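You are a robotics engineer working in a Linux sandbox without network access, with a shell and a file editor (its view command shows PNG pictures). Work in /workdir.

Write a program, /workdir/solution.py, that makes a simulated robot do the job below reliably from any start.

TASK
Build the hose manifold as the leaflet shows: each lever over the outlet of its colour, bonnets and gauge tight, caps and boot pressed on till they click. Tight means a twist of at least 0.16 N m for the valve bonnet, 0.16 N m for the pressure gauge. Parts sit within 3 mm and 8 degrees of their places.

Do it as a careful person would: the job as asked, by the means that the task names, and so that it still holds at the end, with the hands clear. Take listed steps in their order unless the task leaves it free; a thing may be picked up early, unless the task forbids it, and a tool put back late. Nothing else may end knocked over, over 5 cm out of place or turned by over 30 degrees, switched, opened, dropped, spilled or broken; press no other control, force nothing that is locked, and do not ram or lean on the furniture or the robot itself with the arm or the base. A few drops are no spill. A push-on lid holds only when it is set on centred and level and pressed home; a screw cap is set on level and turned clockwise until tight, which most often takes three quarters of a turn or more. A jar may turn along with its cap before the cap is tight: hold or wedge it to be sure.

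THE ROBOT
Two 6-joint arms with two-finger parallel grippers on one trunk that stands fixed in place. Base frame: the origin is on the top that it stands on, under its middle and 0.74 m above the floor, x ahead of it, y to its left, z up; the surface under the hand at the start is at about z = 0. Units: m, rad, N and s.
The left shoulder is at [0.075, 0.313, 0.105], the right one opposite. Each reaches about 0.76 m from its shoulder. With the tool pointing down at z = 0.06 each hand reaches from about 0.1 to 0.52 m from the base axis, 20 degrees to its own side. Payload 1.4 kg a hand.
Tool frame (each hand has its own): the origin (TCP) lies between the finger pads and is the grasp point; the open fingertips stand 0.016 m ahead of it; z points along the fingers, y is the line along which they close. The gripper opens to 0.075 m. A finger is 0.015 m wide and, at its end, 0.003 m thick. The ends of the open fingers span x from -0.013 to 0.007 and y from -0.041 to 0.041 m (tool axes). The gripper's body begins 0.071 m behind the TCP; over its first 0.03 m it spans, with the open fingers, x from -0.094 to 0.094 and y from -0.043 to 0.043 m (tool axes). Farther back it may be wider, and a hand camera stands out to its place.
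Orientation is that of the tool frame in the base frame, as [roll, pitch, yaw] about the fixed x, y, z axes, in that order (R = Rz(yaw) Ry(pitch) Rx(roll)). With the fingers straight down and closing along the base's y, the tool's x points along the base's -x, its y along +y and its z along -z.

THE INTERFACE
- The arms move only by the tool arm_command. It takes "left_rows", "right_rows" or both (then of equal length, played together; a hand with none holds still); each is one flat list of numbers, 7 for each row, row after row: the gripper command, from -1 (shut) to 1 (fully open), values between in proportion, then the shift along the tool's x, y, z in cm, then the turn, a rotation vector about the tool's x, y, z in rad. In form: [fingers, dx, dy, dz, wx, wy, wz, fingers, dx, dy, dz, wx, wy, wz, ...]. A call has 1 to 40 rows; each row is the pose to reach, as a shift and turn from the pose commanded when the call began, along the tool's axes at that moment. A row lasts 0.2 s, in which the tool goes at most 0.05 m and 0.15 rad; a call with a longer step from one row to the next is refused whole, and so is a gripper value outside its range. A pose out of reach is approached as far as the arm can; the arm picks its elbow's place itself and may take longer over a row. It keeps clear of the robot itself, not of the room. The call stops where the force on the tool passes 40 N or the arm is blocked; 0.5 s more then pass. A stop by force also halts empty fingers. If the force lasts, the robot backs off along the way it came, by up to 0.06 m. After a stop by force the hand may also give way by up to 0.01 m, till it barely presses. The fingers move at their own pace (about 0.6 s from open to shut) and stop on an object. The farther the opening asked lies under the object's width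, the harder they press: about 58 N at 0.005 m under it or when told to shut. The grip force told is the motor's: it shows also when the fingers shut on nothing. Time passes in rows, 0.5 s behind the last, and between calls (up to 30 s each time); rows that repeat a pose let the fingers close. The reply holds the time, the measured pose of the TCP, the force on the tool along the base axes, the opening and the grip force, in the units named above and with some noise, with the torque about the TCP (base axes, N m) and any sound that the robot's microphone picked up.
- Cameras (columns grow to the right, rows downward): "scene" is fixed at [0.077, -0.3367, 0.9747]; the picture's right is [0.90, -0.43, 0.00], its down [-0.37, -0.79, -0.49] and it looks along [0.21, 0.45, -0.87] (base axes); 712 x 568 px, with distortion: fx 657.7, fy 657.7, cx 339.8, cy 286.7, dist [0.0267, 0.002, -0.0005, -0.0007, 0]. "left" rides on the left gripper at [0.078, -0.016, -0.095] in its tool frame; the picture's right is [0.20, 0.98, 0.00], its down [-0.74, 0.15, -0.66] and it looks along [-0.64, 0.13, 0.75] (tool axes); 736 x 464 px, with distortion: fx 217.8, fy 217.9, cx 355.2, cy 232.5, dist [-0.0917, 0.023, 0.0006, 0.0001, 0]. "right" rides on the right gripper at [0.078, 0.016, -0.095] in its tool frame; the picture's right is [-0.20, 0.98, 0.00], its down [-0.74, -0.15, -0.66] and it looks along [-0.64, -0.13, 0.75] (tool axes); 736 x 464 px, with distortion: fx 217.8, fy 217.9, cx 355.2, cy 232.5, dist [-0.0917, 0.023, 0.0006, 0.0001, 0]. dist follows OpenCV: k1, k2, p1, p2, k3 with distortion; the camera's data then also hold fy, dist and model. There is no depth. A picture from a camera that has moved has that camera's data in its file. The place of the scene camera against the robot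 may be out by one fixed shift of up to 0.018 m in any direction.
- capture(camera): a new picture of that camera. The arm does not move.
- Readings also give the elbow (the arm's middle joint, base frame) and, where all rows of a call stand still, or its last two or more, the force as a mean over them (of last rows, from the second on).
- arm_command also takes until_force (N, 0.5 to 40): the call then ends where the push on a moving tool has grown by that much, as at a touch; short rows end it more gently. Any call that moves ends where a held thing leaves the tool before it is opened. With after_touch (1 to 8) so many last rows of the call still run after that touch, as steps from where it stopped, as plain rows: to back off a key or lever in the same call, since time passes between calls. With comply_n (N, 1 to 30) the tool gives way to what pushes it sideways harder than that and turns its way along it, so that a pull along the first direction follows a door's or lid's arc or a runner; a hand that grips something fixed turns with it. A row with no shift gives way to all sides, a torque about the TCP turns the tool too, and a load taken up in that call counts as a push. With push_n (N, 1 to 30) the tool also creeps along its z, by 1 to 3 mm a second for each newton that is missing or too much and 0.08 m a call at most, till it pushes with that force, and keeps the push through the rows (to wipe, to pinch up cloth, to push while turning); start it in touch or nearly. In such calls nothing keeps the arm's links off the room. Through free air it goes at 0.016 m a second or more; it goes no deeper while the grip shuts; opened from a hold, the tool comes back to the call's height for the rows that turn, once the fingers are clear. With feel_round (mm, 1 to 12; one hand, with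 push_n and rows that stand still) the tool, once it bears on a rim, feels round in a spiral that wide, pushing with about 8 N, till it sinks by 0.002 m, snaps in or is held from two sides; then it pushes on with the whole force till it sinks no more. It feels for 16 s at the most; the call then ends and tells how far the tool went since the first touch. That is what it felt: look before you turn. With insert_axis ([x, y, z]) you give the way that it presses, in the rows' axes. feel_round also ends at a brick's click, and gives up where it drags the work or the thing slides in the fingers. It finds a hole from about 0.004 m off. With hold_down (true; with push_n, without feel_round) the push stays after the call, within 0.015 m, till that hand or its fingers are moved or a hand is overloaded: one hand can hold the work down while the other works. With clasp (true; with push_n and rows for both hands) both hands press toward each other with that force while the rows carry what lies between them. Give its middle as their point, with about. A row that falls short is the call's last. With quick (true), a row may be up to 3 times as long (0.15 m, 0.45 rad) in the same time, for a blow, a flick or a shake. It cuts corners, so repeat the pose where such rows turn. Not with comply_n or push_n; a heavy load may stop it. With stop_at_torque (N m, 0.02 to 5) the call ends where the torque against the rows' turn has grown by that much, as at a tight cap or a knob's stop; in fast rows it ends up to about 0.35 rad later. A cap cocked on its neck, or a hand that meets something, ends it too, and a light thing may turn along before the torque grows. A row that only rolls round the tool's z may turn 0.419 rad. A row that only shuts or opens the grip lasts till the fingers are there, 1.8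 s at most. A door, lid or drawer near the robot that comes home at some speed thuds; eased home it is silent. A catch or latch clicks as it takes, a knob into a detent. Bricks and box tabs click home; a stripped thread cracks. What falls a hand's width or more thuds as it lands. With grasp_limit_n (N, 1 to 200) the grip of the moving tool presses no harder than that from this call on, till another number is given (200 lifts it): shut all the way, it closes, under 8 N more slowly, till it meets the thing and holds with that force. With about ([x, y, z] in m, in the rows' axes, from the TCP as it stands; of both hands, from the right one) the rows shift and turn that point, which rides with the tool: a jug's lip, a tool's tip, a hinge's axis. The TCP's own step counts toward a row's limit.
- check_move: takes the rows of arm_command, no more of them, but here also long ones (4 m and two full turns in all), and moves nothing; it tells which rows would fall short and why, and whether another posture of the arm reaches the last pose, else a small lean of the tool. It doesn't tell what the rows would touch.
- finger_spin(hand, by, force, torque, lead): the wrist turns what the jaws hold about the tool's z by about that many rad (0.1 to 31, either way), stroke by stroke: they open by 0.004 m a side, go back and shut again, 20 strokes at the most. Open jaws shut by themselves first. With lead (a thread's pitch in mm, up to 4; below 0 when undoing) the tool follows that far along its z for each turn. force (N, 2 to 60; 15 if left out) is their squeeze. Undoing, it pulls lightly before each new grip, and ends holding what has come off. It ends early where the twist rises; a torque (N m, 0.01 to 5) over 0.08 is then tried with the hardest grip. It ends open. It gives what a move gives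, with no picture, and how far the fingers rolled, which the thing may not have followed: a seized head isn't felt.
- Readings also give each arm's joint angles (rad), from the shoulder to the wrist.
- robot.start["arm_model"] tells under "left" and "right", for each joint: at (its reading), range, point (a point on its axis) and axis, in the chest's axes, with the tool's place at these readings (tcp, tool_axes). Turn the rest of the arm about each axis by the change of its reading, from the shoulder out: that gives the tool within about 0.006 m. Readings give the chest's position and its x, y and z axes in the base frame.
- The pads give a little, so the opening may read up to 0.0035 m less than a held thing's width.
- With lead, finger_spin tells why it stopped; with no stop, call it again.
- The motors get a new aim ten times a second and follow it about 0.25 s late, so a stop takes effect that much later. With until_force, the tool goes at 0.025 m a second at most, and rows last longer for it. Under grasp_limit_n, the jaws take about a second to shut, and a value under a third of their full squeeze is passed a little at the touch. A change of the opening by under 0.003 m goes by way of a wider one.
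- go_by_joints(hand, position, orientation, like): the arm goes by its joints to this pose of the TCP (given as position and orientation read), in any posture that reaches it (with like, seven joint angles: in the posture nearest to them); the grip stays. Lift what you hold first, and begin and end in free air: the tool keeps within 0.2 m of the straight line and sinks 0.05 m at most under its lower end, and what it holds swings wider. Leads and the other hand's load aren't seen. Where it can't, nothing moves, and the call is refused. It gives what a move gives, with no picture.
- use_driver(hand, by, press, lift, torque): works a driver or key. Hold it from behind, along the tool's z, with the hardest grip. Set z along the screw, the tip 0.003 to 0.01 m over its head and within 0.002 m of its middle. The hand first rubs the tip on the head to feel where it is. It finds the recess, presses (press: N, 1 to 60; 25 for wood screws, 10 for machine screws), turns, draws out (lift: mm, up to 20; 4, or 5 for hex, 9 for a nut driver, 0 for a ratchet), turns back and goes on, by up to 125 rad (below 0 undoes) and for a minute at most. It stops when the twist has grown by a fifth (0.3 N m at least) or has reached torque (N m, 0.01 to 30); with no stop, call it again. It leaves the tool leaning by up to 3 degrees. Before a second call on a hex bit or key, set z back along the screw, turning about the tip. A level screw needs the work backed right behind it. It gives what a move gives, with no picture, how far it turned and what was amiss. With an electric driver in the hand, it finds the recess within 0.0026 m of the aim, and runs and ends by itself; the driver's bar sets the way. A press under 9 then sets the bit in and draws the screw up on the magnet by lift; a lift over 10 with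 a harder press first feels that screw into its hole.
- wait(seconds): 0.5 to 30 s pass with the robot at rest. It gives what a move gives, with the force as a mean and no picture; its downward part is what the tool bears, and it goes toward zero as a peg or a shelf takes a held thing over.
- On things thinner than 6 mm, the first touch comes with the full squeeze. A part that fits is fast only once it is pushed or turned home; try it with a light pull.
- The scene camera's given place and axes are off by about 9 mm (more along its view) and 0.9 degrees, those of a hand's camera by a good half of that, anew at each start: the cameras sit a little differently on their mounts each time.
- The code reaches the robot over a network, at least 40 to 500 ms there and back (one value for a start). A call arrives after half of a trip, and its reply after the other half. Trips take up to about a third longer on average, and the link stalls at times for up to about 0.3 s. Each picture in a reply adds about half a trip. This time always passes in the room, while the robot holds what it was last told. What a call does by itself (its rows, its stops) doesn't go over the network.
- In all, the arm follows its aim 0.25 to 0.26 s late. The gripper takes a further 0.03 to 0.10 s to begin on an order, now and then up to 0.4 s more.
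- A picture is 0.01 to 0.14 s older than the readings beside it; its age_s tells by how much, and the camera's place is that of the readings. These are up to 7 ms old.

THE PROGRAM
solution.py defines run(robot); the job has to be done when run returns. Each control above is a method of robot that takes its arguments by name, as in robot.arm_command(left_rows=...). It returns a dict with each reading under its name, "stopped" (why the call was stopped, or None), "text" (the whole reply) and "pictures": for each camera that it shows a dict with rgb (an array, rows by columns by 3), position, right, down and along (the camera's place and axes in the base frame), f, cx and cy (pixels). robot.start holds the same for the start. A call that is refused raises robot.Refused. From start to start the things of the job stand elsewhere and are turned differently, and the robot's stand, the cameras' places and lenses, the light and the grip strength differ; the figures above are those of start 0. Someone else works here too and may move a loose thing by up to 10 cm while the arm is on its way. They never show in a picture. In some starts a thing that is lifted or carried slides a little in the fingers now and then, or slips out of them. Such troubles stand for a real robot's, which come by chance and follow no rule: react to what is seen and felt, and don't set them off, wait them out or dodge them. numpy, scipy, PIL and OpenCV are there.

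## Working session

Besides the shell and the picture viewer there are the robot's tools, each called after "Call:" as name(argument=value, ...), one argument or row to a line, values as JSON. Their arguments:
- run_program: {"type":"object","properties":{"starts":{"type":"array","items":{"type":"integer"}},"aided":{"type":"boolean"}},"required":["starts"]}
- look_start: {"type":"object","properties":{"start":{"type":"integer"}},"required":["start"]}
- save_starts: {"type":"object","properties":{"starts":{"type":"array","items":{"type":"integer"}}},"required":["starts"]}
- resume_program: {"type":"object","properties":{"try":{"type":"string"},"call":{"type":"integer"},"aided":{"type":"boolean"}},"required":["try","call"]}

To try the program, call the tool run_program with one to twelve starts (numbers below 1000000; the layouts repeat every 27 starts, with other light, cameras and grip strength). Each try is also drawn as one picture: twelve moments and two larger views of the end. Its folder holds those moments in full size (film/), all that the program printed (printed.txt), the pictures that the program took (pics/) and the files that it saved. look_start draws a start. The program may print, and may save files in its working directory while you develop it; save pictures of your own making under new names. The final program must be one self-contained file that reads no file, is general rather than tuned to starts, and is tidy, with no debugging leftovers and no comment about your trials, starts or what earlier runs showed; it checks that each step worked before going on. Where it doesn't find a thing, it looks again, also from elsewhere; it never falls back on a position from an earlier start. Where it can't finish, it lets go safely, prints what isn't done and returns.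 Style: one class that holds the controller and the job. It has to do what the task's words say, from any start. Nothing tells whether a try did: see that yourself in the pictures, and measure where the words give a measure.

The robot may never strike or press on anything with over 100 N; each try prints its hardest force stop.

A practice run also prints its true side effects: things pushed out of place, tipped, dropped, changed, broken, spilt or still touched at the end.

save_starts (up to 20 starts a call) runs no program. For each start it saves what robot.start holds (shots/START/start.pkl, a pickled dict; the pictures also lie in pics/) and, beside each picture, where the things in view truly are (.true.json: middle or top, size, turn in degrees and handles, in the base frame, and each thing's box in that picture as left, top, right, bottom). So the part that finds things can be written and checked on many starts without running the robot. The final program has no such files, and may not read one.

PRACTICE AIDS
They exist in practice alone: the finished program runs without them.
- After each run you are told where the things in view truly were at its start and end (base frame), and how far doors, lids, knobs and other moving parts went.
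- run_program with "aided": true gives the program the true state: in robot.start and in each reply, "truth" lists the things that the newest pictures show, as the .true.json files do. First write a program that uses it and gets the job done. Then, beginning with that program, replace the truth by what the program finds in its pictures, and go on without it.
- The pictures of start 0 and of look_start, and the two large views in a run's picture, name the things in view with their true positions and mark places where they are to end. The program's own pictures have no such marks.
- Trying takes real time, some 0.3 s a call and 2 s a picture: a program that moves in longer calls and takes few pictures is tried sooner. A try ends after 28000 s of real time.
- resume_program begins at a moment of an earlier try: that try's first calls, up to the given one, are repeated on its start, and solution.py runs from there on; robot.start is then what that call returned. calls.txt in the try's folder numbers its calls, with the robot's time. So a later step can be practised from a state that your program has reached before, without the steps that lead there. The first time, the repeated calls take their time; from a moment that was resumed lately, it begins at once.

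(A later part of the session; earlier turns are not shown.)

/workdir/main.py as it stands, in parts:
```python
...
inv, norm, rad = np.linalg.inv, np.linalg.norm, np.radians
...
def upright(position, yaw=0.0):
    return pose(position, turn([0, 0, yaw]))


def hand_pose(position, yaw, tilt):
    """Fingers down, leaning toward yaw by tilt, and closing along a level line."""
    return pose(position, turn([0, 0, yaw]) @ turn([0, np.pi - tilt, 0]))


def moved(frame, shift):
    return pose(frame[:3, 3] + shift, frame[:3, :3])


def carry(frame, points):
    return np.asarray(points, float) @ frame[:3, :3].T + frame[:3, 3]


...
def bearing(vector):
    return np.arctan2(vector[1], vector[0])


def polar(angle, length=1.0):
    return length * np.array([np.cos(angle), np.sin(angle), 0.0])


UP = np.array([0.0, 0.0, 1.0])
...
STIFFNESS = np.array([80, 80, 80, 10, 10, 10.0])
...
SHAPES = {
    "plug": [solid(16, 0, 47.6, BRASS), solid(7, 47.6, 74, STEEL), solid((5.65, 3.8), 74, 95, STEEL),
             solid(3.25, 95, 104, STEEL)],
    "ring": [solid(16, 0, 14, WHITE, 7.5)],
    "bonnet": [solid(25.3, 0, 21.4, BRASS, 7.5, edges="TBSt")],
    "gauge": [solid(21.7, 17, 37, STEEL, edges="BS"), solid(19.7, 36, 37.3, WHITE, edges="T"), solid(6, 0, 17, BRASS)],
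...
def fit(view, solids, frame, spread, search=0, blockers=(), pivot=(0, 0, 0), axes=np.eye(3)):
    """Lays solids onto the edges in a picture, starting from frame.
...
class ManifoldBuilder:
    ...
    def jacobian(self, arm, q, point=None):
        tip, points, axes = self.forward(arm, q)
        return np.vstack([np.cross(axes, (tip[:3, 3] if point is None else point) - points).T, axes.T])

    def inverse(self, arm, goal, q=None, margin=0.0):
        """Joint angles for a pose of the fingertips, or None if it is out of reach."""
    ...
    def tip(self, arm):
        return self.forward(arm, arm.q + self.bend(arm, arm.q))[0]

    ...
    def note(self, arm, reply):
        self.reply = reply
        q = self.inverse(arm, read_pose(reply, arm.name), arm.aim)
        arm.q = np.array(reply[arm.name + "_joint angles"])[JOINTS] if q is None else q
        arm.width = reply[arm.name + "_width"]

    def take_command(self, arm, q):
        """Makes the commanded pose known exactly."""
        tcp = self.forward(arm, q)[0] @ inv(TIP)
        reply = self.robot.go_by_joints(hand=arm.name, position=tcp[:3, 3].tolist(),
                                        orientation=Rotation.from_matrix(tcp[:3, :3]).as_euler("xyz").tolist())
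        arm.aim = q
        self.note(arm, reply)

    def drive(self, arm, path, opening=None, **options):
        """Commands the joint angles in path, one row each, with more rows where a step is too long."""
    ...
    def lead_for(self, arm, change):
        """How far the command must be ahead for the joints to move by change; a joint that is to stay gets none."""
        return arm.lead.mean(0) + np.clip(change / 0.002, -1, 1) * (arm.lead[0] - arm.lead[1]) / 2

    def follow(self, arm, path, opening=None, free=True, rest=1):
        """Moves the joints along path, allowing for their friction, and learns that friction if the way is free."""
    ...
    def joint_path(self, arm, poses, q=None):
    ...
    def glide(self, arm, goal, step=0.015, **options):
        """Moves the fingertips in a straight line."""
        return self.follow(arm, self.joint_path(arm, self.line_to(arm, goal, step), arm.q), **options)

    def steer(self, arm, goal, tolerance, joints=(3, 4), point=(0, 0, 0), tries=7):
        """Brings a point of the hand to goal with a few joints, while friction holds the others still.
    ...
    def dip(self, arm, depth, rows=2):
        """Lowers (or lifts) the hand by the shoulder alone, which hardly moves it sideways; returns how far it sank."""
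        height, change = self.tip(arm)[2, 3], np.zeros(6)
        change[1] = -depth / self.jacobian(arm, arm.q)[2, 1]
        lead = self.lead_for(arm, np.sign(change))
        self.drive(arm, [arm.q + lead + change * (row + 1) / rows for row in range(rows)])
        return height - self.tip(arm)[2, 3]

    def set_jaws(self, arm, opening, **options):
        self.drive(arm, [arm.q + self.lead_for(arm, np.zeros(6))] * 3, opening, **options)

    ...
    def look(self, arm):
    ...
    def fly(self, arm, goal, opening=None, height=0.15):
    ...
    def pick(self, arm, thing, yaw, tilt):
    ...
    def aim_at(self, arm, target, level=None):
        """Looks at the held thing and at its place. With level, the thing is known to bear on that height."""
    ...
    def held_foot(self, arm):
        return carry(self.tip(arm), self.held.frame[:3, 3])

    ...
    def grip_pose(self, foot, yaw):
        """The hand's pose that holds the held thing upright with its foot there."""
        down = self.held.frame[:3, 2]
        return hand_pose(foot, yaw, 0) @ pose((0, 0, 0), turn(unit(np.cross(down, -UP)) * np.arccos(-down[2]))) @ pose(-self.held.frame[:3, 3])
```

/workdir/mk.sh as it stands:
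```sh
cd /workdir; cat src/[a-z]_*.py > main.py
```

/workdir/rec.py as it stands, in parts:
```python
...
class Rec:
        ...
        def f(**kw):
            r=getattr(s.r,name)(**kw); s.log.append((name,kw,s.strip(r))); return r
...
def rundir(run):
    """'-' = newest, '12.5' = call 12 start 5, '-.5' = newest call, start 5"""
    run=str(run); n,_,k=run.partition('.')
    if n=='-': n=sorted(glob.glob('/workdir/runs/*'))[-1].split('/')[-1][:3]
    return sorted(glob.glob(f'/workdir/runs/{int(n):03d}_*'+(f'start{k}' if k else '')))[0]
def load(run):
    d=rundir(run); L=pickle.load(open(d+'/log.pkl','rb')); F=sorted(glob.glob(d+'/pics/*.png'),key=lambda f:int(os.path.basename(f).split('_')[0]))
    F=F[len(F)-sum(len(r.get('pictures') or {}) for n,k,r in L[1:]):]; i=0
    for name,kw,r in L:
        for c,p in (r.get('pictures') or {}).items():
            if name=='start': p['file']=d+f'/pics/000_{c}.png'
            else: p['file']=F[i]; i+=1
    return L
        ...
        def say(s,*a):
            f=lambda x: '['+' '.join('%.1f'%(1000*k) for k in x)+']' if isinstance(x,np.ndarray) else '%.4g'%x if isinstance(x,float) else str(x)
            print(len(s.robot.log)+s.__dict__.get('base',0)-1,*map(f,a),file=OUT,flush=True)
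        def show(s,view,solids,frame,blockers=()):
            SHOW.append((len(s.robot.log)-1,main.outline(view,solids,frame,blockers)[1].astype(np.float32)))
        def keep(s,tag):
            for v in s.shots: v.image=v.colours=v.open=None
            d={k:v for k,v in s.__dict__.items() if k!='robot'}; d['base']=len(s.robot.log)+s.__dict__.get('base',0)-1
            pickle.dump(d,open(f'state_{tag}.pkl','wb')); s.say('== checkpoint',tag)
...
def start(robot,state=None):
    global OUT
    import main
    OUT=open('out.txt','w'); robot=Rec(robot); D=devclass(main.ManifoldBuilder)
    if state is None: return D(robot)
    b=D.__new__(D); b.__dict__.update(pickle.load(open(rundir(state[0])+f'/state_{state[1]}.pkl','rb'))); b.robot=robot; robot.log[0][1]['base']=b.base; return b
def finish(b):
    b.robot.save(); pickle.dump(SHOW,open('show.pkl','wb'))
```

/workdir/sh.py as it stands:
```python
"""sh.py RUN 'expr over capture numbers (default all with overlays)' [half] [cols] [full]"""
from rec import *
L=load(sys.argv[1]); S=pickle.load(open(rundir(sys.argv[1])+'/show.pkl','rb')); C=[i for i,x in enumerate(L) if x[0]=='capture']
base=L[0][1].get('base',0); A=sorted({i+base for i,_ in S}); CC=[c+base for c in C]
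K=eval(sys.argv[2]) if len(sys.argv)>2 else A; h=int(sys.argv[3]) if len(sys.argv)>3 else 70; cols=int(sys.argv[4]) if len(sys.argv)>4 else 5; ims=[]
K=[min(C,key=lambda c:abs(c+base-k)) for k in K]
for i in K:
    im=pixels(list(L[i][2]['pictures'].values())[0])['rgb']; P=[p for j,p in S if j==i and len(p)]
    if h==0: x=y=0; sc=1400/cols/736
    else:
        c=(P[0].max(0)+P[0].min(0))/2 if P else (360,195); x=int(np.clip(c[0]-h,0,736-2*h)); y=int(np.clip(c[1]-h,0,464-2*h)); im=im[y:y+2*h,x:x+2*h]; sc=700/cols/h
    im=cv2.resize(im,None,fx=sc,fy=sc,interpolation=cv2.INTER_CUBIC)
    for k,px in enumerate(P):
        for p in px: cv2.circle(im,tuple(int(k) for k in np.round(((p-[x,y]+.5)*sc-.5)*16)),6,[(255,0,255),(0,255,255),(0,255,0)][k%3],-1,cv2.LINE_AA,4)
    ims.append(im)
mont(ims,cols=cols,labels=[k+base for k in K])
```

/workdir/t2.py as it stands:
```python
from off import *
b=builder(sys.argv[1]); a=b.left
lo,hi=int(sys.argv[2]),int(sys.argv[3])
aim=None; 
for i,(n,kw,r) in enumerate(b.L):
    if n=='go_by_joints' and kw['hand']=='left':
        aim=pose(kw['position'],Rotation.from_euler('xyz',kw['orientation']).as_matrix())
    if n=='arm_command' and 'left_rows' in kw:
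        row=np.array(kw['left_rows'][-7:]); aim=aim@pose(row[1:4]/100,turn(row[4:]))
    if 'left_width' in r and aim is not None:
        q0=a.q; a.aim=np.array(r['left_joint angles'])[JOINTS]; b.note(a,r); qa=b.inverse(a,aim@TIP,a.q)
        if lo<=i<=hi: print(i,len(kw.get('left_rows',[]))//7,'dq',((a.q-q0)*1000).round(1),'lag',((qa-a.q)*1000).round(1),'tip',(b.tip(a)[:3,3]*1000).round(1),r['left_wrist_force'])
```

```bash
cd /workdir; cat runs/021*/out.txt; python sh.py - 'A[:5]+A[-5:]' 80 5
```

```text
522   pick look True [258.9 121.4 -0.0] tip miss [-1.7 0.7 1.0]
522     local [2.2 -1.3 0.0] depth z 0.00105
524   pick look True [259.1 121.2 -0.0] tip miss [-0.2 1.8 -3.0]
524     local [3.5 -0.9 0.0] depth z 0.0006189
525   at grasp [0.8 0.2 0.3]
527   width 0.0429 [8.7 0.0 20.6]
528     held 0.65 [8.7 0.2 20.1] axis [-4.7 -0.5]
530     held 0.80 [8.5 0.3 20.0] axis [27.4 -17.5]
530     target 0.83 [523.3 166.1 -0.0] [0.0 0.0] miss [-1.2 4.3 79.3]
537    hover [-0.4 -0.0 0.3] calls 3
538    peck 0 [-0.8 -0.3 -1.1] lag [-1.0 29.9 -6.2 -1.1 0.5 0.8]
539     held 0.77 [8.5 0.6 20.0] axis [26.0 -5.7]
539     depth fix 1.2
539     target 0.80 [521.6 164.8 -0.0] [0.0 0.0] miss [-0.1 1.3 79.4]
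547    hover [2.2 -0.4 -3.1] calls 7
548    peck 1 [2.2 -0.8 -3.7] lag [-1.0 22.4 -3.2 -2.1 0.6 0.8]
549     held 0.66 [9.8 0.9 18.5] axis [-6.4 -11.6]
549     depth fix 3.9
549     target 0.91 [521.9 164.7 -0.0] [0.0 0.0] miss [-1.7 0.3 78.5]
560    hover [-1.5 0.5 0.1] calls 7
561    peck 2 [-1.6 0.5 -0.9] lag [-0.2 28.9 -4.0 -1.9 0.4 0.6]
562     held 0.68 [13.2 -0.1 15.2] axis [8.0 -5.8]
562     depth fix 2.0
562     target 0.99 [521.8 164.9 -0.0] [0.0 0.0] miss [-4.8 0.4 79.4]
570    hover [-4.2 1.2 0.7] calls 7
571    peck 3 [-4.5 0.7 0.1] lag [-1.4 27.6 2.2 -7.6 0.2 0.4]
572     held 0.56 [15.6 -0.7 13.0] axis [20.1 -0.1]
572     depth fix 0.8
572     target 0.93 [522.1 164.8 -0.0] [0.0 0.0] miss [-6.3 0.5 79.4]
580    hover [-5.8 1.0 1.0] calls 7
581    peck 4 [-6.5 0.2 -0.2] lag [-1.5 31.5 -6.0 -1.9 2.3 0.4]
582     held 0.57 [16.5 -1.3 12.2] axis [27.0 4.3]
582     depth fix 0.4
582     target 0.98 [521.7 164.6 -0.0] [0.0 0.0] miss [-6.9 0.1 79.4]
590    hover [-5.9 2.0 0.8] calls 7
591    peck 5 [-6.7 0.9 0.2] lag [-2.1 29.2 -0.0 -6.8 2.7 1.7]
592     held 0.58 [17.0 -1.5 11.8] axis [30.2 7.8]
592     depth fix 0.0
592     target 0.97 [522.2 165.3 -0.0] [0.0 0.0] miss [-7.2 -0.0 79.4]
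600    hover [-6.8 -0.3 0.9] calls 7
601    peck 6 [-7.5 -0.3 -0.2] lag [0.2 31.0 -4.9 -3.6 2.8 1.9]
602     held 0.57 [17.1 -1.2 11.7] axis [30.1 6.0]
602     depth fix 0.0
602     target 0.97 [522.1 165.1 -0.0] [0.0 0.0] miss [-7.2 0.2 79.4]
610    hover [-6.5 1.2 0.8] calls 7
611    peck 7 [-7.0 1.2 0.1] lag [-0.1 30.1 -2.3 -5.4 1.7 1.6]
612     held 0.57 [17.1 -1.3 11.7] axis [31.4 9.1]
612     depth fix 0.2
612     target 0.91 [521.9 166.1 -0.0] [0.0 0.0] miss [-7.2 0.1 79.4]
620    hover [-6.9 -0.5 1.1] calls 7
621    peck 8 [-7.4 -0.9 0.2] lag [0.6 31.5 -4.6 -3.1 5.0 -0.5]
622     held 0.54 [17.4 -1.2 11.5] axis [31.5 6.2]
622     depth fix 0.0
622     target 0.88 [521.9 164.9 -0.0] [0.0 0.0] miss [-7.3 0.1 79.4]
630    hover [-6.6 0.8 0.7] calls 7
631    peck 9 [-7.3 0.4 0.2] lag [-0.3 30.9 -3.5 -4.4 3.7 1.5]
631 False
632 [514.7 165.6 79.8] [0.7 21.8 -2.3 -3.3 0.5 0.4]
633     held 0.56 [17.5 -1.1 11.5] axis [31.7 4.9]
633     target 0.89 [522.1 165.2 -0.0] [0.0 0.0] miss [-7.5 0.3 79.5]
633 == checkpoint gaugein
635 stroke 0 False None -0.03 [527.0 162.6 96.8] yaw -0
635 == checkpoint gaugestop
```

View /workdir/v/a.png

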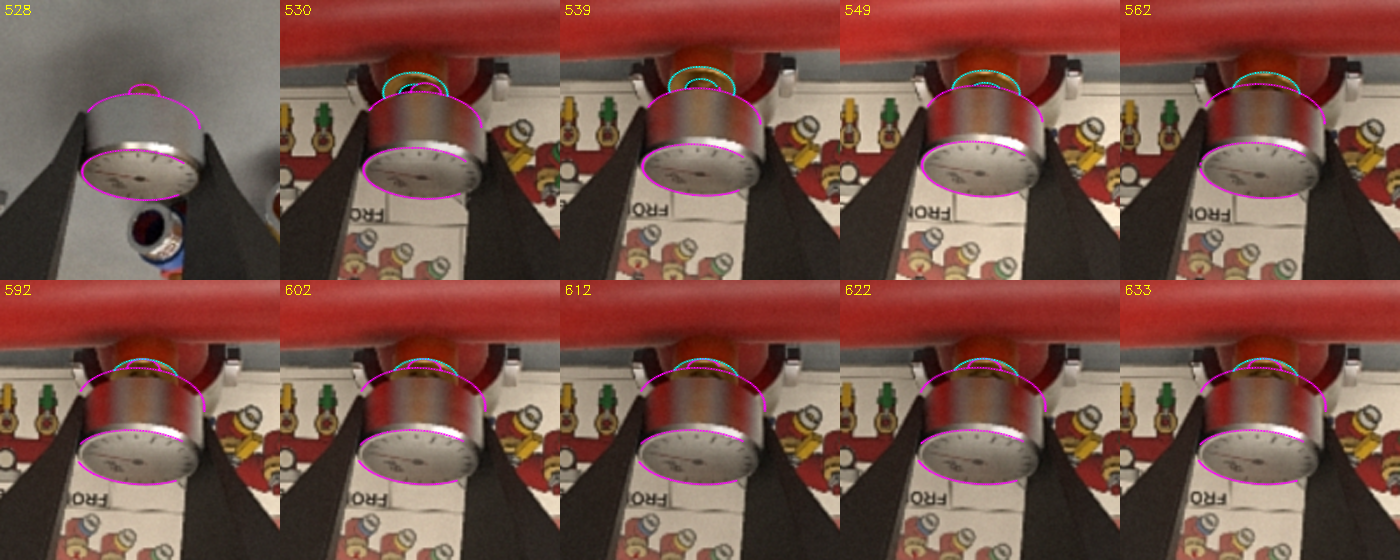

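```bash
cd /workdir; python - <<'E'
from rec import *
for r in (20,21):
  L=pickle.load(open(rundir(r)+'/log.pkl','rb'))
  for i,x in enumerate(L):
    for l in x[2]['text'].split('\n'):
        if not l.startswith(('time','left','right','chest','taken')): print(r,i,x[0],l[:600])
print(L[-2][2]['text'][:900])
E
python t2.py 21 0 0; grep -n "out of reach" src/*.py
```

```text
20 108 arm_command stopped in row 1 (left hand): the held thing left the tool; the commanded pose is now the measured one
20 132 arm_command stopped in row 1 (left hand): the held thing left the tool; the commanded pose is now the measured one
21 115 arm_command stopped in row 3 (left hand): the torque grew by the amount asked; the commanded pose is now the measured one
time: 712.7
left_position: [0.5267, 0.1759, 0.1103]
left_orientation: [3.1, 0.377, 2.808]
left_wrist_force: [-11.1, 2.6, -5.6]
left_torque: [-0.03, -0.4, -0.11]
left_width: 0.0429
left_gripper_force: 57.9
left_joint angles: [0.272, 0.677, 0.0, 0.977, 1.107, 1.59, -0.058]
left_elbow: [0.239, 0.25, 0.3112]
right_position: [0.237, -0.2994, 0.1568]
right_orientation: [3.141, 0.036, -3.14]
right_wrist_force: [0.2, -0.1, 0.5]
right_torque: [-0.05, 0.0, -0.03]
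right_width: 0.0749
right_gripper_force: 0.2
right_joint angles: [0.003, -0.22, 0.0, 1.888, 1.436, 1.571, 0.002]
right_elbow: [0.0221, -0.2999, 0.363]
left joints allow a turn about the tool's z of: [2.094, -2.094]
chest position: [0.0001, 0.0, 0.1051]
chest axes: [[1.0, 0.0, 0.0], [0.0, 1.0, 0.0], [0.0, 0.0, 1.0]]
stopped in row 3 (left hand): the torque grew by the amount asked; the commanded pose is now the measured one
src/c_motion.py:44:        """Joint angles for a pose of the fingertips, or None if it is out of reach."""
src/c_motion.py:113:            if reply["stopped"] or "out of reach" in reply["text"]:
src/c_motion.py:152:                raise Trouble("a place is out of reach")
src/e_job.py:34:                raise Trouble("a place is out of reach")Traceback (most recent call last):
  File "/workdir/t2.py", line 2, in <module>
    b=builder(sys.argv[1]); a=b.left
  File "/workdir/off.py", line 7, in builder
    L=load(run); b=ManifoldBuilder(Fake(L)); b.L=L; return b
                   ~~~~~~~~~~~~~~~^^^^^^^^^
  File "/workdir/main.py", line 365, in __init__
    self.left, self.right = self.arms = [self.make_arm(name) for name in ("left", "right")]
                                         ~~~~~~~~~~~~~^^^^^^
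  File "/workdir/main.py", line 380, in make_arm
    arm.mount = inv(read_pose(start, name)) @ camera_pose(start["pictures"][name])
                                                          ~~~~~~~~~~~~~~~~~^^^^^^
KeyError: 'right'
```

```bash
cd /workdir; python - <<'E'
s=open('src/c_motion.py').read()
s=s.replace('''            if reply["stopped"] or "out of reach" in reply["text"]:
                self.take_command(arm, arm.q)
                return False
''','''            if reply["stopped"]:
                arm.aim = arm.q
                return False
            if "out of reach" in reply["text"]:
                self.take_command(arm, arm.q)
                return False
''')
open('src/c_motion.py','w').write(s)
E
sh mk.sh; cat > solution.py <<'E'
import sys; sys.path.insert(0,'/workdir')
from main import *
import rec
def run(robot):
    b=rec.start(robot,('21','gaugein')); a=b.left
    def snd():
        s=[l for l in b.reply['text'].split('\n') if not l.startswith(('time','left','right','chest','taken'))]
        if s: b.say('   >>',s)
    try:
        az=lambda p:bearing(p-a.base); T=rad(22); S=b.t.frame[:3,3]
        b.set_jaws(a,0.058)
        def see():
            v=b.look(a); f,sc=fit(v,SHAPES['gauge'],upright(S+UP*0.074),[0.002,0.002,0.004,.02,.02,0],5); b.say('  gauge',f[:3,3],f[:2,2],sc); b.show(v,SHAPES['gauge'],f)
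        see(); C=b.tip(a)[:3,3]*[1,1,0]+UP*0.096
        P=lambda y:hand_pose(C,az(S)+rad(y),T)
        y=0
        for stroke in range(22):
            b.follow(a,b.joint_path(a,[P(y) for y in np.linspace(y,35,11)],a.q),rest=2); b.set_jaws(a,0)
            path=b.joint_path(a,[P(y) for y in np.arange(32,-36,-4)],a.q)
            aims=[q+b.lead_for(a,q-p) for p,q in zip([a.q]+path,path)]
            ok=b.drive(a,aims,stop_at_torque=0.25); y=np.degrees(bearing(-b.tip(a)[:3,0])-az(S))
            b.say('stroke',stroke,ok,b.reply['left_torque'][2],b.tip(a)[:3,3],'yaw %.0f'%y,a.width); snd()
            if not ok:
                for k in range(1,8):
                    b.follow(a,b.joint_path(a,[P(y-2*k)],a.q),free=False); b.say('   more',b.reply['left_torque'][2],'yaw %.1f'%np.degrees(bearing(-b.tip(a)[:3,0])-az(S))); snd()
                    if b.reply['left_torque'][2]>0.6: break
                y=np.degrees(bearing(-b.tip(a)[:3,0])-az(S))
                if b.reply['left_torque'][2]>0.6: break
            b.set_jaws(a,0.058)
            if stroke%4==0: see()
        b.set_jaws(a,0.058); see(); b.keep('gauge')
    finally: rec.finish(b)
E
```

```text
(no output)
```

Call:
resume_program(
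  try="021_start0",
  call=633,
)

```text
start 0: the program ran to its end; ended at 977 s after 101 calls; force stops 0; side effects: none; picture: runs/022_start0/film.png
truly, at the start (base frame, m): manifold body middle [0.476, 0.174, 0.04], turned -87.0 degrees; valve plug middle [0.176, 0.573, 0.052], turned 69.0 degrees; gland ring middle [0.437, 0.579, 0.007], turned 124.0 degrees; spacer collar middle [0.436, -0.189, 0.005], turned -149.0 degrees; valve lever middle [0.222, -0.122, 0.008], turned -69.0 degrees; valve plug middle [0.251, 0.652, 0.052], turned -1.0 degrees; gland ring middle [0.318, 0.483, 0.007], turned 70.0 degrees; spacer collar middle [0.248, -0.268, 0.005], turned -165.0 degrees; valve lever middle [0.521, -0.196, 0.008], turned 142.0 degrees; valve plug middle [0.598, 0.52, 0.052], turned -126.0 degrees; gland ring middle [0.548, 0.399, 0.007], turned 88.0 degrees; spacer collar middle [0.222, -0.209, 0.005], turned 43.0 degrees; valve lever middle [0.358, -0.106, 0.008], turned 10.0 degrees; valve bonnet middle [0.24, 0.378, 0.011], turned 92.0 degrees; stem cap middle [0.226, 0.185, 0.007], turned -16.0 degrees; valve bonnet middle [0.474, 0.449, 0.011], turned 129.0 degrees
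truly, at the end (base frame, m): manifold body middle [0.476, 0.174, 0.04], turned -87.0 degrees; valve plug middle [0.441, 0.267, 0.068], turned -4.0 degrees; spacer collar middle [0.436, -0.189, 0.005], turned -149.0 degrees; valve lever middle [0.222, -0.122, 0.008], turned -69.0 degrees; valve plug middle [0.251, 0.652, 0.052], turned -1.0 degrees; spacer collar middle [0.248, -0.268, 0.005], turned -165.0 degrees; valve lever middle [0.521, -0.196, 0.008], turned 142.0 degrees; valve plug middle [0.598, 0.52, 0.052], turned -126.0 degrees; gland ring middle [0.548, 0.399, 0.007], turned 88.0 degrees; spacer collar middle [0.222, -0.209, 0.005], turned 43.0 degrees; valve lever middle [0.358, -0.106, 0.008], turned 10.0 degrees; valve bonnet middle [0.441, 0.267, 0.073], turned 63.0 degrees; stem cap middle [0.226, 0.185, 0.007], turned -16.0 degrees; valve bonnet middle [0.474, 0.449, 0.011], turned 129.0 degrees; stem cap middle [0.194, 0.034, 0.007], turned -19.0 degrees; stem cap middle [0.373, -0.3, 0.007], turned 26.0 degrees
```

```bash
cd /workdir; cat runs/022*/out.txt; python sh.py - 'A[:2]+A[-3:]' 80 5
```

```text
635   gauge [523.8 165.4 76.4] [-10.8 11.0] 0.67381734
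638 stroke 0 True 0.15 [526.7 162.2 100.4] yaw -30 0.0426
640   gauge [522.9 164.6 76.4] [4.5 18.4] 0.63736635
643 stroke 1 True 0.12 [525.9 163.0 99.1] yaw -31 0.0426
647 stroke 2 True 0.14 [525.8 163.2 101.1] yaw -30 0.0426
651 stroke 3 True 0.14 [526.2 162.6 100.2] yaw -30 0.0426
655 stroke 4 True 0.13 [526.0 163.3 100.2] yaw -30 0.0426
657   gauge [523.3 164.6 75.2] [6.7 18.7] 0.64112747
660 stroke 5 True 0.11 [525.8 163.3 98.4] yaw -30 0.0426
664 stroke 6 True 0.11 [527.1 162.1 98.7] yaw -30 0.0426
668 stroke 7 True 0.16 [525.9 163.2 97.0] yaw -30 0.0426
672 stroke 8 True 0.13 [525.6 163.6 96.5] yaw -30 0.0426
674   gauge [523.9 164.3 73.8] [2.9 21.4] 0.65279037
677 stroke 9 True 0.1 [525.6 163.7 94.8] yaw -31 0.0426
681 stroke 10 True 0.11 [526.0 163.4 94.5] yaw -30 0.0426
685 stroke 11 True 0.11 [525.9 163.1 96.4] yaw -31 0.0426
689 stroke 12 True 0.1 [526.0 162.9 94.7] yaw -31 0.0429
691   gauge [523.7 164.5 73.1] [4.5 20.5] 0.6583336
694 stroke 13 True 0.11 [525.8 163.3 95.9] yaw -31 0.0426
698 stroke 14 True 0.12 [526.0 163.1 95.7] yaw -31 0.0426
702 stroke 15 True 0.14 [526.5 162.7 95.0] yaw -31 0.0429
706 stroke 16 True 0.15 [526.3 162.8 96.2] yaw -30 0.0426
708   gauge [523.5 164.5 72.2] [-4.7 19.2] 0.6631043
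711 stroke 17 True 0.09 [525.8 163.3 95.1] yaw -31 0.0426
715 stroke 18 True 0.12 [526.6 162.6 95.1] yaw -31 0.0426
719 stroke 19 True 0.1 [526.2 163.0 95.5] yaw -31 0.0426
723 stroke 20 True 0.12 [525.9 163.1 95.6] yaw -31 0.0426
725   gauge [523.5 164.4 71.2] [-1.8 19.7] 0.6749057
728 stroke 21 False -0.09 [527.2 164.5 96.5] yaw 4 0.0426
728    >> ['stopped in row 10 (left hand): the torque grew by the amount asked; the commanded pose is now the measured one']
729    more 0.27 yaw 3.9
730    more 0.37 yaw 3.1
731    more 0.53 yaw 1.6
732    more 0.92 yaw 1.5
734   gauge [523.8 165.9 70.5] [-9.7 6.0] 0.65135926
734 == checkpoint gauge
```

View /workdir/v/a.png

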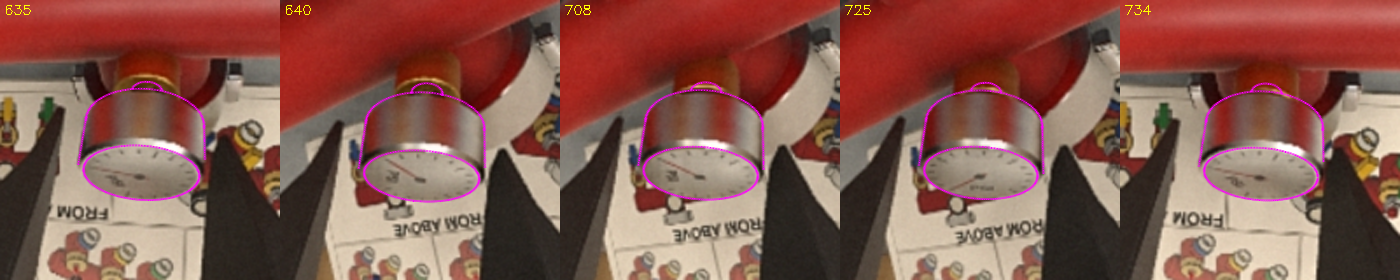

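```bash
cd /workdir; cat > solution.py <<'E'
import sys; sys.path.insert(0,'/workdir')
from main import *
import rec
def run(robot):
    b=rec.start(robot,('22','gauge')); a=b.left
    def snd():
        s=[l for l in b.reply['text'].split('\n') if not l.startswith(('time','left','right','chest','taken'))]
        if s: b.say('   >>',s,[k for k in b.reply if not k.startswith(('left','right'))])
    try:
        az=lambda p:bearing(p-a.base); T=rad(24); S=np.array([0.5238,0.1652,0.0705])
        b.glide(a,moved(b.tip(a),UP*0.04))
        th=[t for t in b.things if t.kind=='boot'][0]
        b.pick(a,th,az(th.middle),T)
        b.fly(a,b.grip_pose(S+UP*0.052,az(S)))
        t=Record(solids=SHAPES['gauge'],frame=upright(S),play=(0,0,0),pivot=(0,0,0.037))
        for lev in (0.046,0.043):
            b.aim_at(a,t); b.dip(a,b.held_foot(a)[2]-S[2]-lev); b.steer(a,t.frame[:3,3],0.0005,point=b.held.frame[:3,3])
        for k in range(8):
            b.dip(a,0.005); b.say('dip',b.held_foot(a)-t.frame[:3,3],a.aim-a.q,b.reply['left_wrist_force']); snd()
            if k%2: b.aim_at(a,t)
        b.keep('booton')
        for d in (0.015,0.025,0.035,0.05):
            b.dip(a,d,4); b.say('press',b.held_foot(a)-t.frame[:3,3],a.aim-a.q,b.reply['left_wrist_force']); snd(); b.dip(a,0.0)
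            b.aim_at(a,t)
        b.set_jaws(a,0.068); v=b.look(a); f,sc=fit(v,SHAPES['boot'],upright(S+UP*0.021),[0.002,0.002,0.004,.05,.05,0],5); b.say('  boot',f[:3,3],f[:2,2],sc); b.show(v,SHAPES['boot'],f)
        b.keep('boot')
    finally: rec.finish(b)
E
```

```text
(no output)
```

Call:
resume_program(
  try="022_start0",
  call=734,
)

```text
start 0: the program ran to its end; ended at 1027 s after 44 calls; force stops 0; side effects: none; picture: runs/023_start0/film.png
truly, at the start (base frame, m): manifold body middle [0.476, 0.174, 0.04], turned -87.0 degrees; valve plug middle [0.176, 0.573, 0.052], turned 69.0 degrees; gland ring middle [0.437, 0.579, 0.007], turned 124.0 degrees; spacer collar middle [0.436, -0.189, 0.005], turned -149.0 degrees; valve lever middle [0.222, -0.122, 0.008], turned -69.0 degrees; valve plug middle [0.251, 0.652, 0.052], turned -1.0 degrees; gland ring middle [0.318, 0.483, 0.007], turned 70.0 degrees; spacer collar middle [0.248, -0.268, 0.005], turned -165.0 degrees; valve lever middle [0.521, -0.196, 0.008], turned 142.0 degrees; valve plug middle [0.598, 0.52, 0.052], turned -126.0 degrees; gland ring middle [0.548, 0.399, 0.007], turned 88.0 degrees; spacer collar middle [0.222, -0.209, 0.005], turned 43.0 degrees; valve lever middle [0.358, -0.106, 0.008], turned 10.0 degrees; valve bonnet middle [0.24, 0.378, 0.011], turned 92.0 degrees; stem cap middle [0.226, 0.185, 0.007], turned -16.0 degrees; valve bonnet middle [0.474, 0.449, 0.011], turned 129.0 degrees
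truly, at the end (base frame, m): manifold body middle [0.476, 0.174, 0.04], turned -87.0 degrees; valve plug middle [0.441, 0.267, 0.068], turned -4.0 degrees; spacer collar middle [0.436, -0.189, 0.005], turned -149.0 degrees; valve lever middle [0.222, -0.122, 0.008], turned -69.0 degrees; valve plug middle [0.251, 0.652, 0.052], turned -1.0 degrees; spacer collar middle [0.248, -0.268, 0.005], turned -165.0 degrees; valve lever middle [0.521, -0.196, 0.008], turned 142.0 degrees; valve plug middle [0.598, 0.52, 0.052], turned -126.0 degrees; gland ring middle [0.548, 0.399, 0.007], turned 88.0 degrees; spacer collar middle [0.222, -0.209, 0.005], turned 43.0 degrees; valve lever middle [0.358, -0.106, 0.008], turned 10.0 degrees; valve bonnet middle [0.441, 0.267, 0.073], turned 63.0 degrees; stem cap middle [0.226, 0.185, 0.007], turned -16.0 degrees; valve bonnet middle [0.474, 0.449, 0.011], turned 129.0 degrees; stem cap middle [0.194, 0.034, 0.007], turned -19.0 degrees; valve bonnet middle [0.344, 0.61, 0.011], turned 46.0 degrees
```

```bash
cd /workdir; cat runs/023*/out.txt; python sh.py - 'A[:7]+A[-3:]' 80 5
```

```text
737   pick look True [386.4 458.5 0.0] tip miss [-3.5 0.6 0.6]
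737     local [0.9 -0.9 -0.0] depth z -0.0004408
739   pick look True [386.5 458.5 0.0] tip miss [-4.0 -1.0 -1.4]
739     local [0.8 -1.6 -0.0] depth z -0.000458
741   at grasp [-0.1 0.3 0.0]
743   width 0.0538 [2.9 0.0 6.4]
744     held 0.60 [2.4 0.3 5.9] axis [22.2 6.4]
746     held 0.51 [2.4 0.3 5.9] axis [19.6 1.2]
746     target 0.75 [523.6 165.5 70.5] [-0.0 0.0] miss [0.2 -3.9 43.2]
750     held 0.52 [2.5 0.5 5.9] axis [14.0 -9.6]
750     target 0.71 [523.9 166.2 70.5] [-0.0 0.0] miss [-0.0 -0.9 43.1]
753 dip [0.1 -0.5 42.1] [-1.4 27.7 -4.5 -2.3 1.9 -5.6] [-2.0, 1.8, 0.6]
754 dip [0.1 -1.1 38.5] [-1.8 23.6 -8.8 1.2 1.2 -5.1] [-5.6, 2.1, -1.2]
755     held 0.56 [2.4 0.3 5.9] axis [28.9 -13.3]
755     target 0.78 [523.5 165.0 70.5] [-0.0 0.0] miss [0.5 -0.1 37.0]
756 dip [0.6 0.2 35.5] [-0.4 26.9 -6.4 -1.0 0.5 -4.6] [-7.3, 2.7, -0.8]
757 dip [0.5 -0.3 35.4] [-1.4 30.8 -8.2 0.4 2.2 -2.9] [-5.5, 1.5, 0.6]
758     held 0.57 [2.4 0.4 5.9] axis [30.6 -10.5]
758     target 0.67 [523.6 165.1 70.5] [-0.0 0.0] miss [0.4 -0.4 35.4]
759 dip [0.3 -0.4 35.4] [-1.2 30.4 -7.1 -1.1 1.1 -1.8] [-6.8, 2.6, -0.1]
760 dip [0.3 -0.3 35.4] [-1.0 32.3 -10.5 2.3 0.8 -1.6] [-2.6, 1.9, 1.4]
761     held 0.58 [2.4 0.3 5.9] axis [33.2 -6.2]
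761     target 0.70 [523.3 165.1 70.5] [-0.0 0.0] miss [0.4 -0.4 35.3]
762 dip [0.5 -0.4 35.2] [-0.5 30.0 -6.4 -0.4 2.7 0.5] [-4.8, 1.5, 0.7]
763 dip [0.5 0.2 34.9] [0.1 30.7 -8.5 0.0 0.8 -1.6] [-6.2, 2.5, -0.3]
764     held 0.55 [2.4 0.2 5.9] axis [35.0 -4.8]
764     target 0.64 [523.8 165.5 70.5] [-0.0 0.0] miss [0.2 -0.4 35.2]
764 == checkpoint booton
765 press [-0.1 0.3 34.3] [0.6 45.6 1.1 -9.1 2.0 -2.5] [-9.9, 3.8, 1.0]
767     held 0.59 [2.4 0.2 5.9] axis [40.4 -6.5]
767     target 0.68 [524.4 166.4 70.5] [-0.0 0.0] miss [-0.4 -0.3 35.2]
768 press [-0.8 -0.3 33.5] [-0.8 62.5 6.2 -13.4 1.4 -4.3] [-9.7, 2.5, 5.3]
770     held 0.63 [2.4 0.4 5.9] axis [70.5 -13.7]
770     target 0.80 [527.9 166.7 70.5] [-0.0 0.0] miss [-5.1 -0.3 24.2]
771 press [-5.4 -0.6 20.2] [-1.3 66.6 28.6 -29.9 1.4 -4.3] [-8.9, 2.4, 7.0]
773     held 0.62 [2.4 0.4 5.9] axis [92.7 -20.6]
773     target 0.94 [528.2 166.6 70.5] [-0.0 0.0] miss [-5.4 -0.0 22.6]
774 press [-6.0 -0.3 19.8] [-1.3 91.5 46.6 -44.3 1.6 -5.6] [-10.6, 2.8, 11.7]
776     held 0.68 [2.4 0.4 5.9] axis [112.8 -24.7]
776     target 0.92 [528.7 165.9 70.5] [-0.0 0.0] miss [-6.0 0.8 22.6]
778   boot [523.8 166.1 91.6] [10.7 12.5] 0.79417694
778 == checkpoint boot
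```

View /workdir/v/a.png

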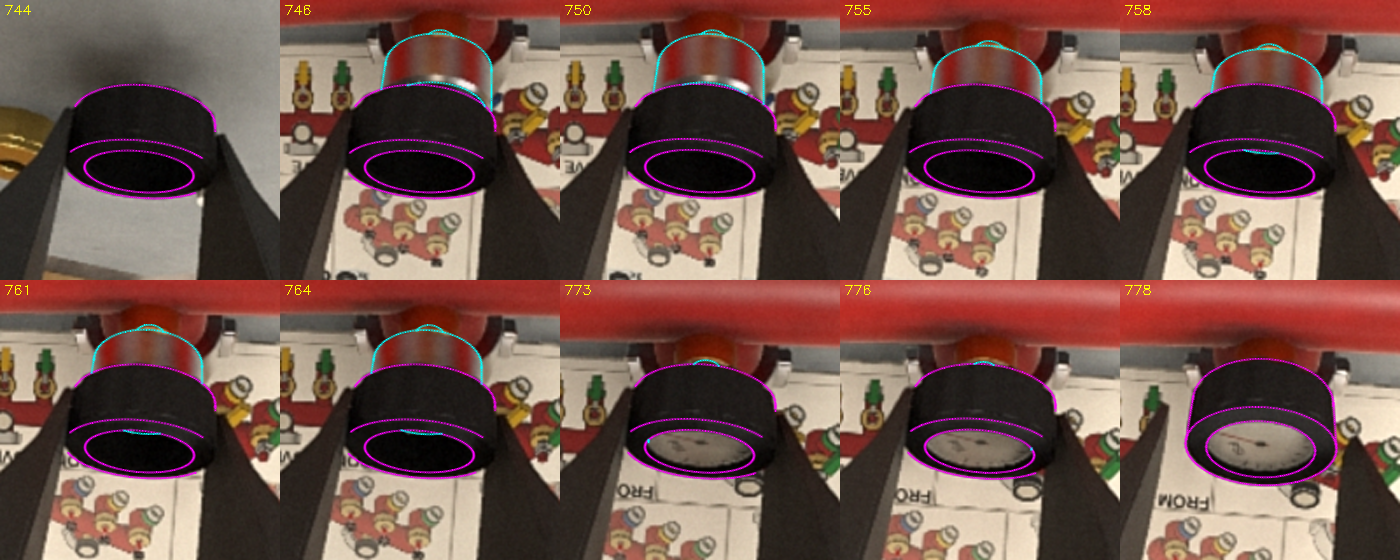

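```bash
cd /workdir; python - <<'E'
from rec import *
L=pickle.load(open(rundir(23)+'/log.pkl','rb'))
for i,x in enumerate(L):
    for l in x[2]['text'].split('\n'):
        if not l.startswith(('time','left','right','chest','taken')): print(i+734,x[0],l[:600],[k for k in x[2] if not k.startswith(('left','right'))])
for i in (34,35,37,38,40,41): print(i+734,L[i][2]['left_position'],L[i][2]['left_wrist_force'],L[i][2]['left_torque'],L[i][2]['left_width'])
E
```

```text
768 [0.5224, 0.178, 0.1236] [-9.7, 2.5, 5.3] [0.0, 0.1, -0.11] 0.0538
769 [0.522, 0.1777, 0.1144] [5.7, -1.7, 1.0] [-0.01, 0.1, -0.02] 0.0538
771 [0.5221, 0.1775, 0.1106] [-8.9, 2.4, 7.0] [-0.07, -0.11, -0.05] 0.0538
772 [0.5221, 0.1782, 0.1129] [-7.6, 1.8, -2.4] [-0.1, -0.17, -0.11] 0.0538
774 [0.5221, 0.1776, 0.1102] [-10.6, 2.8, 11.7] [-0.11, -0.34, -0.09] 0.0538
775 [0.5225, 0.1783, 0.1127] [-7.0, 1.6, -1.1] [-0.07, -0.28, -0.06] 0.0538
```

```bash
cd /workdir; python - <<'E'
s=open('src/c_motion.py').read()
s=s.replace('''    def set_jaws(''','''    def press(self, arm, force, point=(0, 0, 0)):
        """Presses straight down with a point of the hand for a moment; returns the fingertips' height under that force."""
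        start = arm.q
        twist = self.jacobian(arm, start, carry(self.tip(arm), point))[2] * -force / STIFFNESS
        lead = self.lead_for(arm, np.clip(twist / 20, -0.001, 0.001))
        self.drive(arm, [start + lead + twist * part for part in (0.2, 0.4, 0.6, 0.8, 1, 1)])
        height, heard = self.tip(arm)[2, 3], self.reply["text"]
        self.say("   press", force, self.tip(arm)[:3, 3], self.reply[arm.name + "_wrist_force"]) #D
        self.drive(arm, [start + self.lead_for(arm, np.zeros(6))] * 2)
        return height

    def set_jaws(''')
s=s.replace('''        self.reply = reply
        q = self.inverse(arm, read_pose''','''        self.reply = reply
        [self.say("   >>", l[:200]) for l in reply["text"].split("\\n") if not l.startswith(("time", "left", "right", "chest", "taken"))] #D
        q = self.inverse(arm, read_pose''')
open('src/c_motion.py','w').write(s)
E
sh mk.sh; cat > solution.py <<'E'
import sys; sys.path.insert(0,'/workdir')
from main import *
import rec
def run(robot):
    b=rec.start(robot,('23','boot')); a=b.left
    try:
        az=lambda p:bearing(p-a.base); T=rad(24); S=np.array([0.5238,0.1658,0.0705])
        def see():
            v=b.look(a); f,sc=fit(v,SHAPES['boot'],upright(S+UP*0.021),[0.002,0.002,0.004,.05,.05,0],5); b.say('  boot',f[:3,3],f[:2,2],sc); b.show(v,SHAPES['boot'],f)
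        b.glide(a,hand_pose(S+UP*0.05,az(S),T)); b.glide(a,hand_pose(S+UP*0.028,az(S),T)); b.steer(a,S+UP*0.028,0.001,(1,3,4)); see()
        b.set_jaws(a,0)
        for F in (15,20,25,30,35): b.press(a,F)
        b.set_jaws(a,0.068); see()
        b.glide(a,hand_pose(S+UP*0.05,az(S),T),opening=0.044); b.steer(a,S+polar(az(S),0.008),0.001); b.dip(a,0.012); b.look(a)
        for F in (15,25,35): b.press(a,F,(0.008,0,0))
        b.dip(a,-0.01); b.set_jaws(a,0.068); see()
        b.keep('boot')
    finally: rec.finish(b)
E
```

```text
(no output)
```

Call:
resume_program(
  try="023_start0",
  call=778,
)

```text
start 0: the program ran to its end; ended at 1081 s after 42 calls; force stops 0; side effects: none; picture: runs/024_start0/film.png
truly, at the start (base frame, m): manifold body middle [0.476, 0.174, 0.04], turned -87.0 degrees; valve plug middle [0.176, 0.573, 0.052], turned 69.0 degrees; gland ring middle [0.437, 0.579, 0.007], turned 124.0 degrees; spacer collar middle [0.436, -0.189, 0.005], turned -149.0 degrees; valve lever middle [0.222, -0.122, 0.008], turned -69.0 degrees; valve plug middle [0.251, 0.652, 0.052], turned -1.0 degrees; gland ring middle [0.318, 0.483, 0.007], turned 70.0 degrees; spacer collar middle [0.248, -0.268, 0.005], turned -165.0 degrees; valve lever middle [0.521, -0.196, 0.008], turned 142.0 degrees; valve plug middle [0.598, 0.52, 0.052], turned -126.0 degrees; gland ring middle [0.548, 0.399, 0.007], turned 88.0 degrees; spacer collar middle [0.222, -0.209, 0.005], turned 43.0 degrees; valve lever middle [0.358, -0.106, 0.008], turned 10.0 degrees; valve bonnet middle [0.24, 0.378, 0.011], turned 92.0 degrees; stem cap middle [0.226, 0.185, 0.007], turned -16.0 degrees; valve bonnet middle [0.474, 0.449, 0.011], turned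 129.0 degrees
truly, at the end (base frame, m): manifold body middle [0.476, 0.174, 0.04], turned -87.0 degrees; valve plug middle [0.441, 0.267, 0.068], turned -4.0 degrees; spacer collar middle [0.436, -0.189, 0.005], turned -149.0 degrees; valve lever middle [0.222, -0.122, 0.008], turned -69.0 degrees; valve plug middle [0.251, 0.652, 0.052], turned -1.0 degrees; spacer collar middle [0.248, -0.268, 0.005], turned -165.0 degrees; valve lever middle [0.521, -0.196, 0.008], turned 142.0 degrees; valve plug middle [0.598, 0.52, 0.052], turned -126.0 degrees; gland ring middle [0.548, 0.399, 0.007], turned 88.0 degrees; spacer collar middle [0.222, -0.209, 0.005], turned 43.0 degrees; valve lever middle [0.358, -0.106, 0.008], turned 10.0 degrees; valve bonnet middle [0.441, 0.267, 0.073], turned 63.0 degrees; stem cap middle [0.226, 0.185, 0.007], turned -16.0 degrees; valve bonnet middle [0.474, 0.449, 0.011], turned 129.0 degrees; stem cap middle [0.194, 0.034, 0.007], turned -19.0 degrees; stem cap middle [0.373, -0.3, 0.007], turned 26.0 degrees
```

```bash
cd /workdir; cat runs/024*/out.txt; python sh.py - 'CC' 80 5
```

```text
788   boot [523.3 165.3 92.1] [7.6 11.0] 0.6954335
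790    >> heard: snap
790    press 15 [521.7 165.4 92.5] [-6.3, 1.5, 13.0]
792    press 20 [520.3 164.4 91.2] [-1.1, 0.8, 20.2]
794    press 25 [519.4 165.6 85.7] [-1.7, 1.5, 22.4]
796    press 30 [518.7 166.4 83.9] [-3.7, 0.6, 25.3]
798    >> stops so far: 1
798    >> stopped in row 7 (left hand): the arm was blocked; the commanded pose is now the measured one
798    press 35 [523.4 164.1 94.7] [-0.1, -0.2, 4.5]
799    >> stops so far: 1
800    >> stops so far: 1
801   boot [523.1 166.2 90.5] [9.1 8.3] 0.73557615
802    >> heard: pop
802    >> stops so far: 1
803    >> stops so far: 1
804    >> stops so far: 1
805    >> stops so far: 1
806    >> stops so far: 1
807    >> stops so far: 1
808    >> stops so far: 1
809    >> stops so far: 1
810    >> heard: snap
810    >> stops so far: 1
812    >> stops so far: 1
812    press 15 [521.6 165.8 89.9] [-2.7, 0.5, 17.9]
813    >> stops so far: 1
814    >> stops so far: 1
814    press 25 [517.9 165.1 81.8] [1.2, -0.8, 26.3]
815    >> stops so far: 1
816    >> stops so far: 2
816    >> stopped in row 6 (left hand): the arm was blocked; the commanded pose is now the measured one
816    press 35 [522.4 164.6 92.2] [-0.3, -0.4, 4.9]
817    >> stops so far: 2
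818    >> stops so far: 2
819    >> stops so far: 2
820   boot [523.0 164.1 90.7] [6.5 6.9] 0.6845742
820 == checkpoint boot
```

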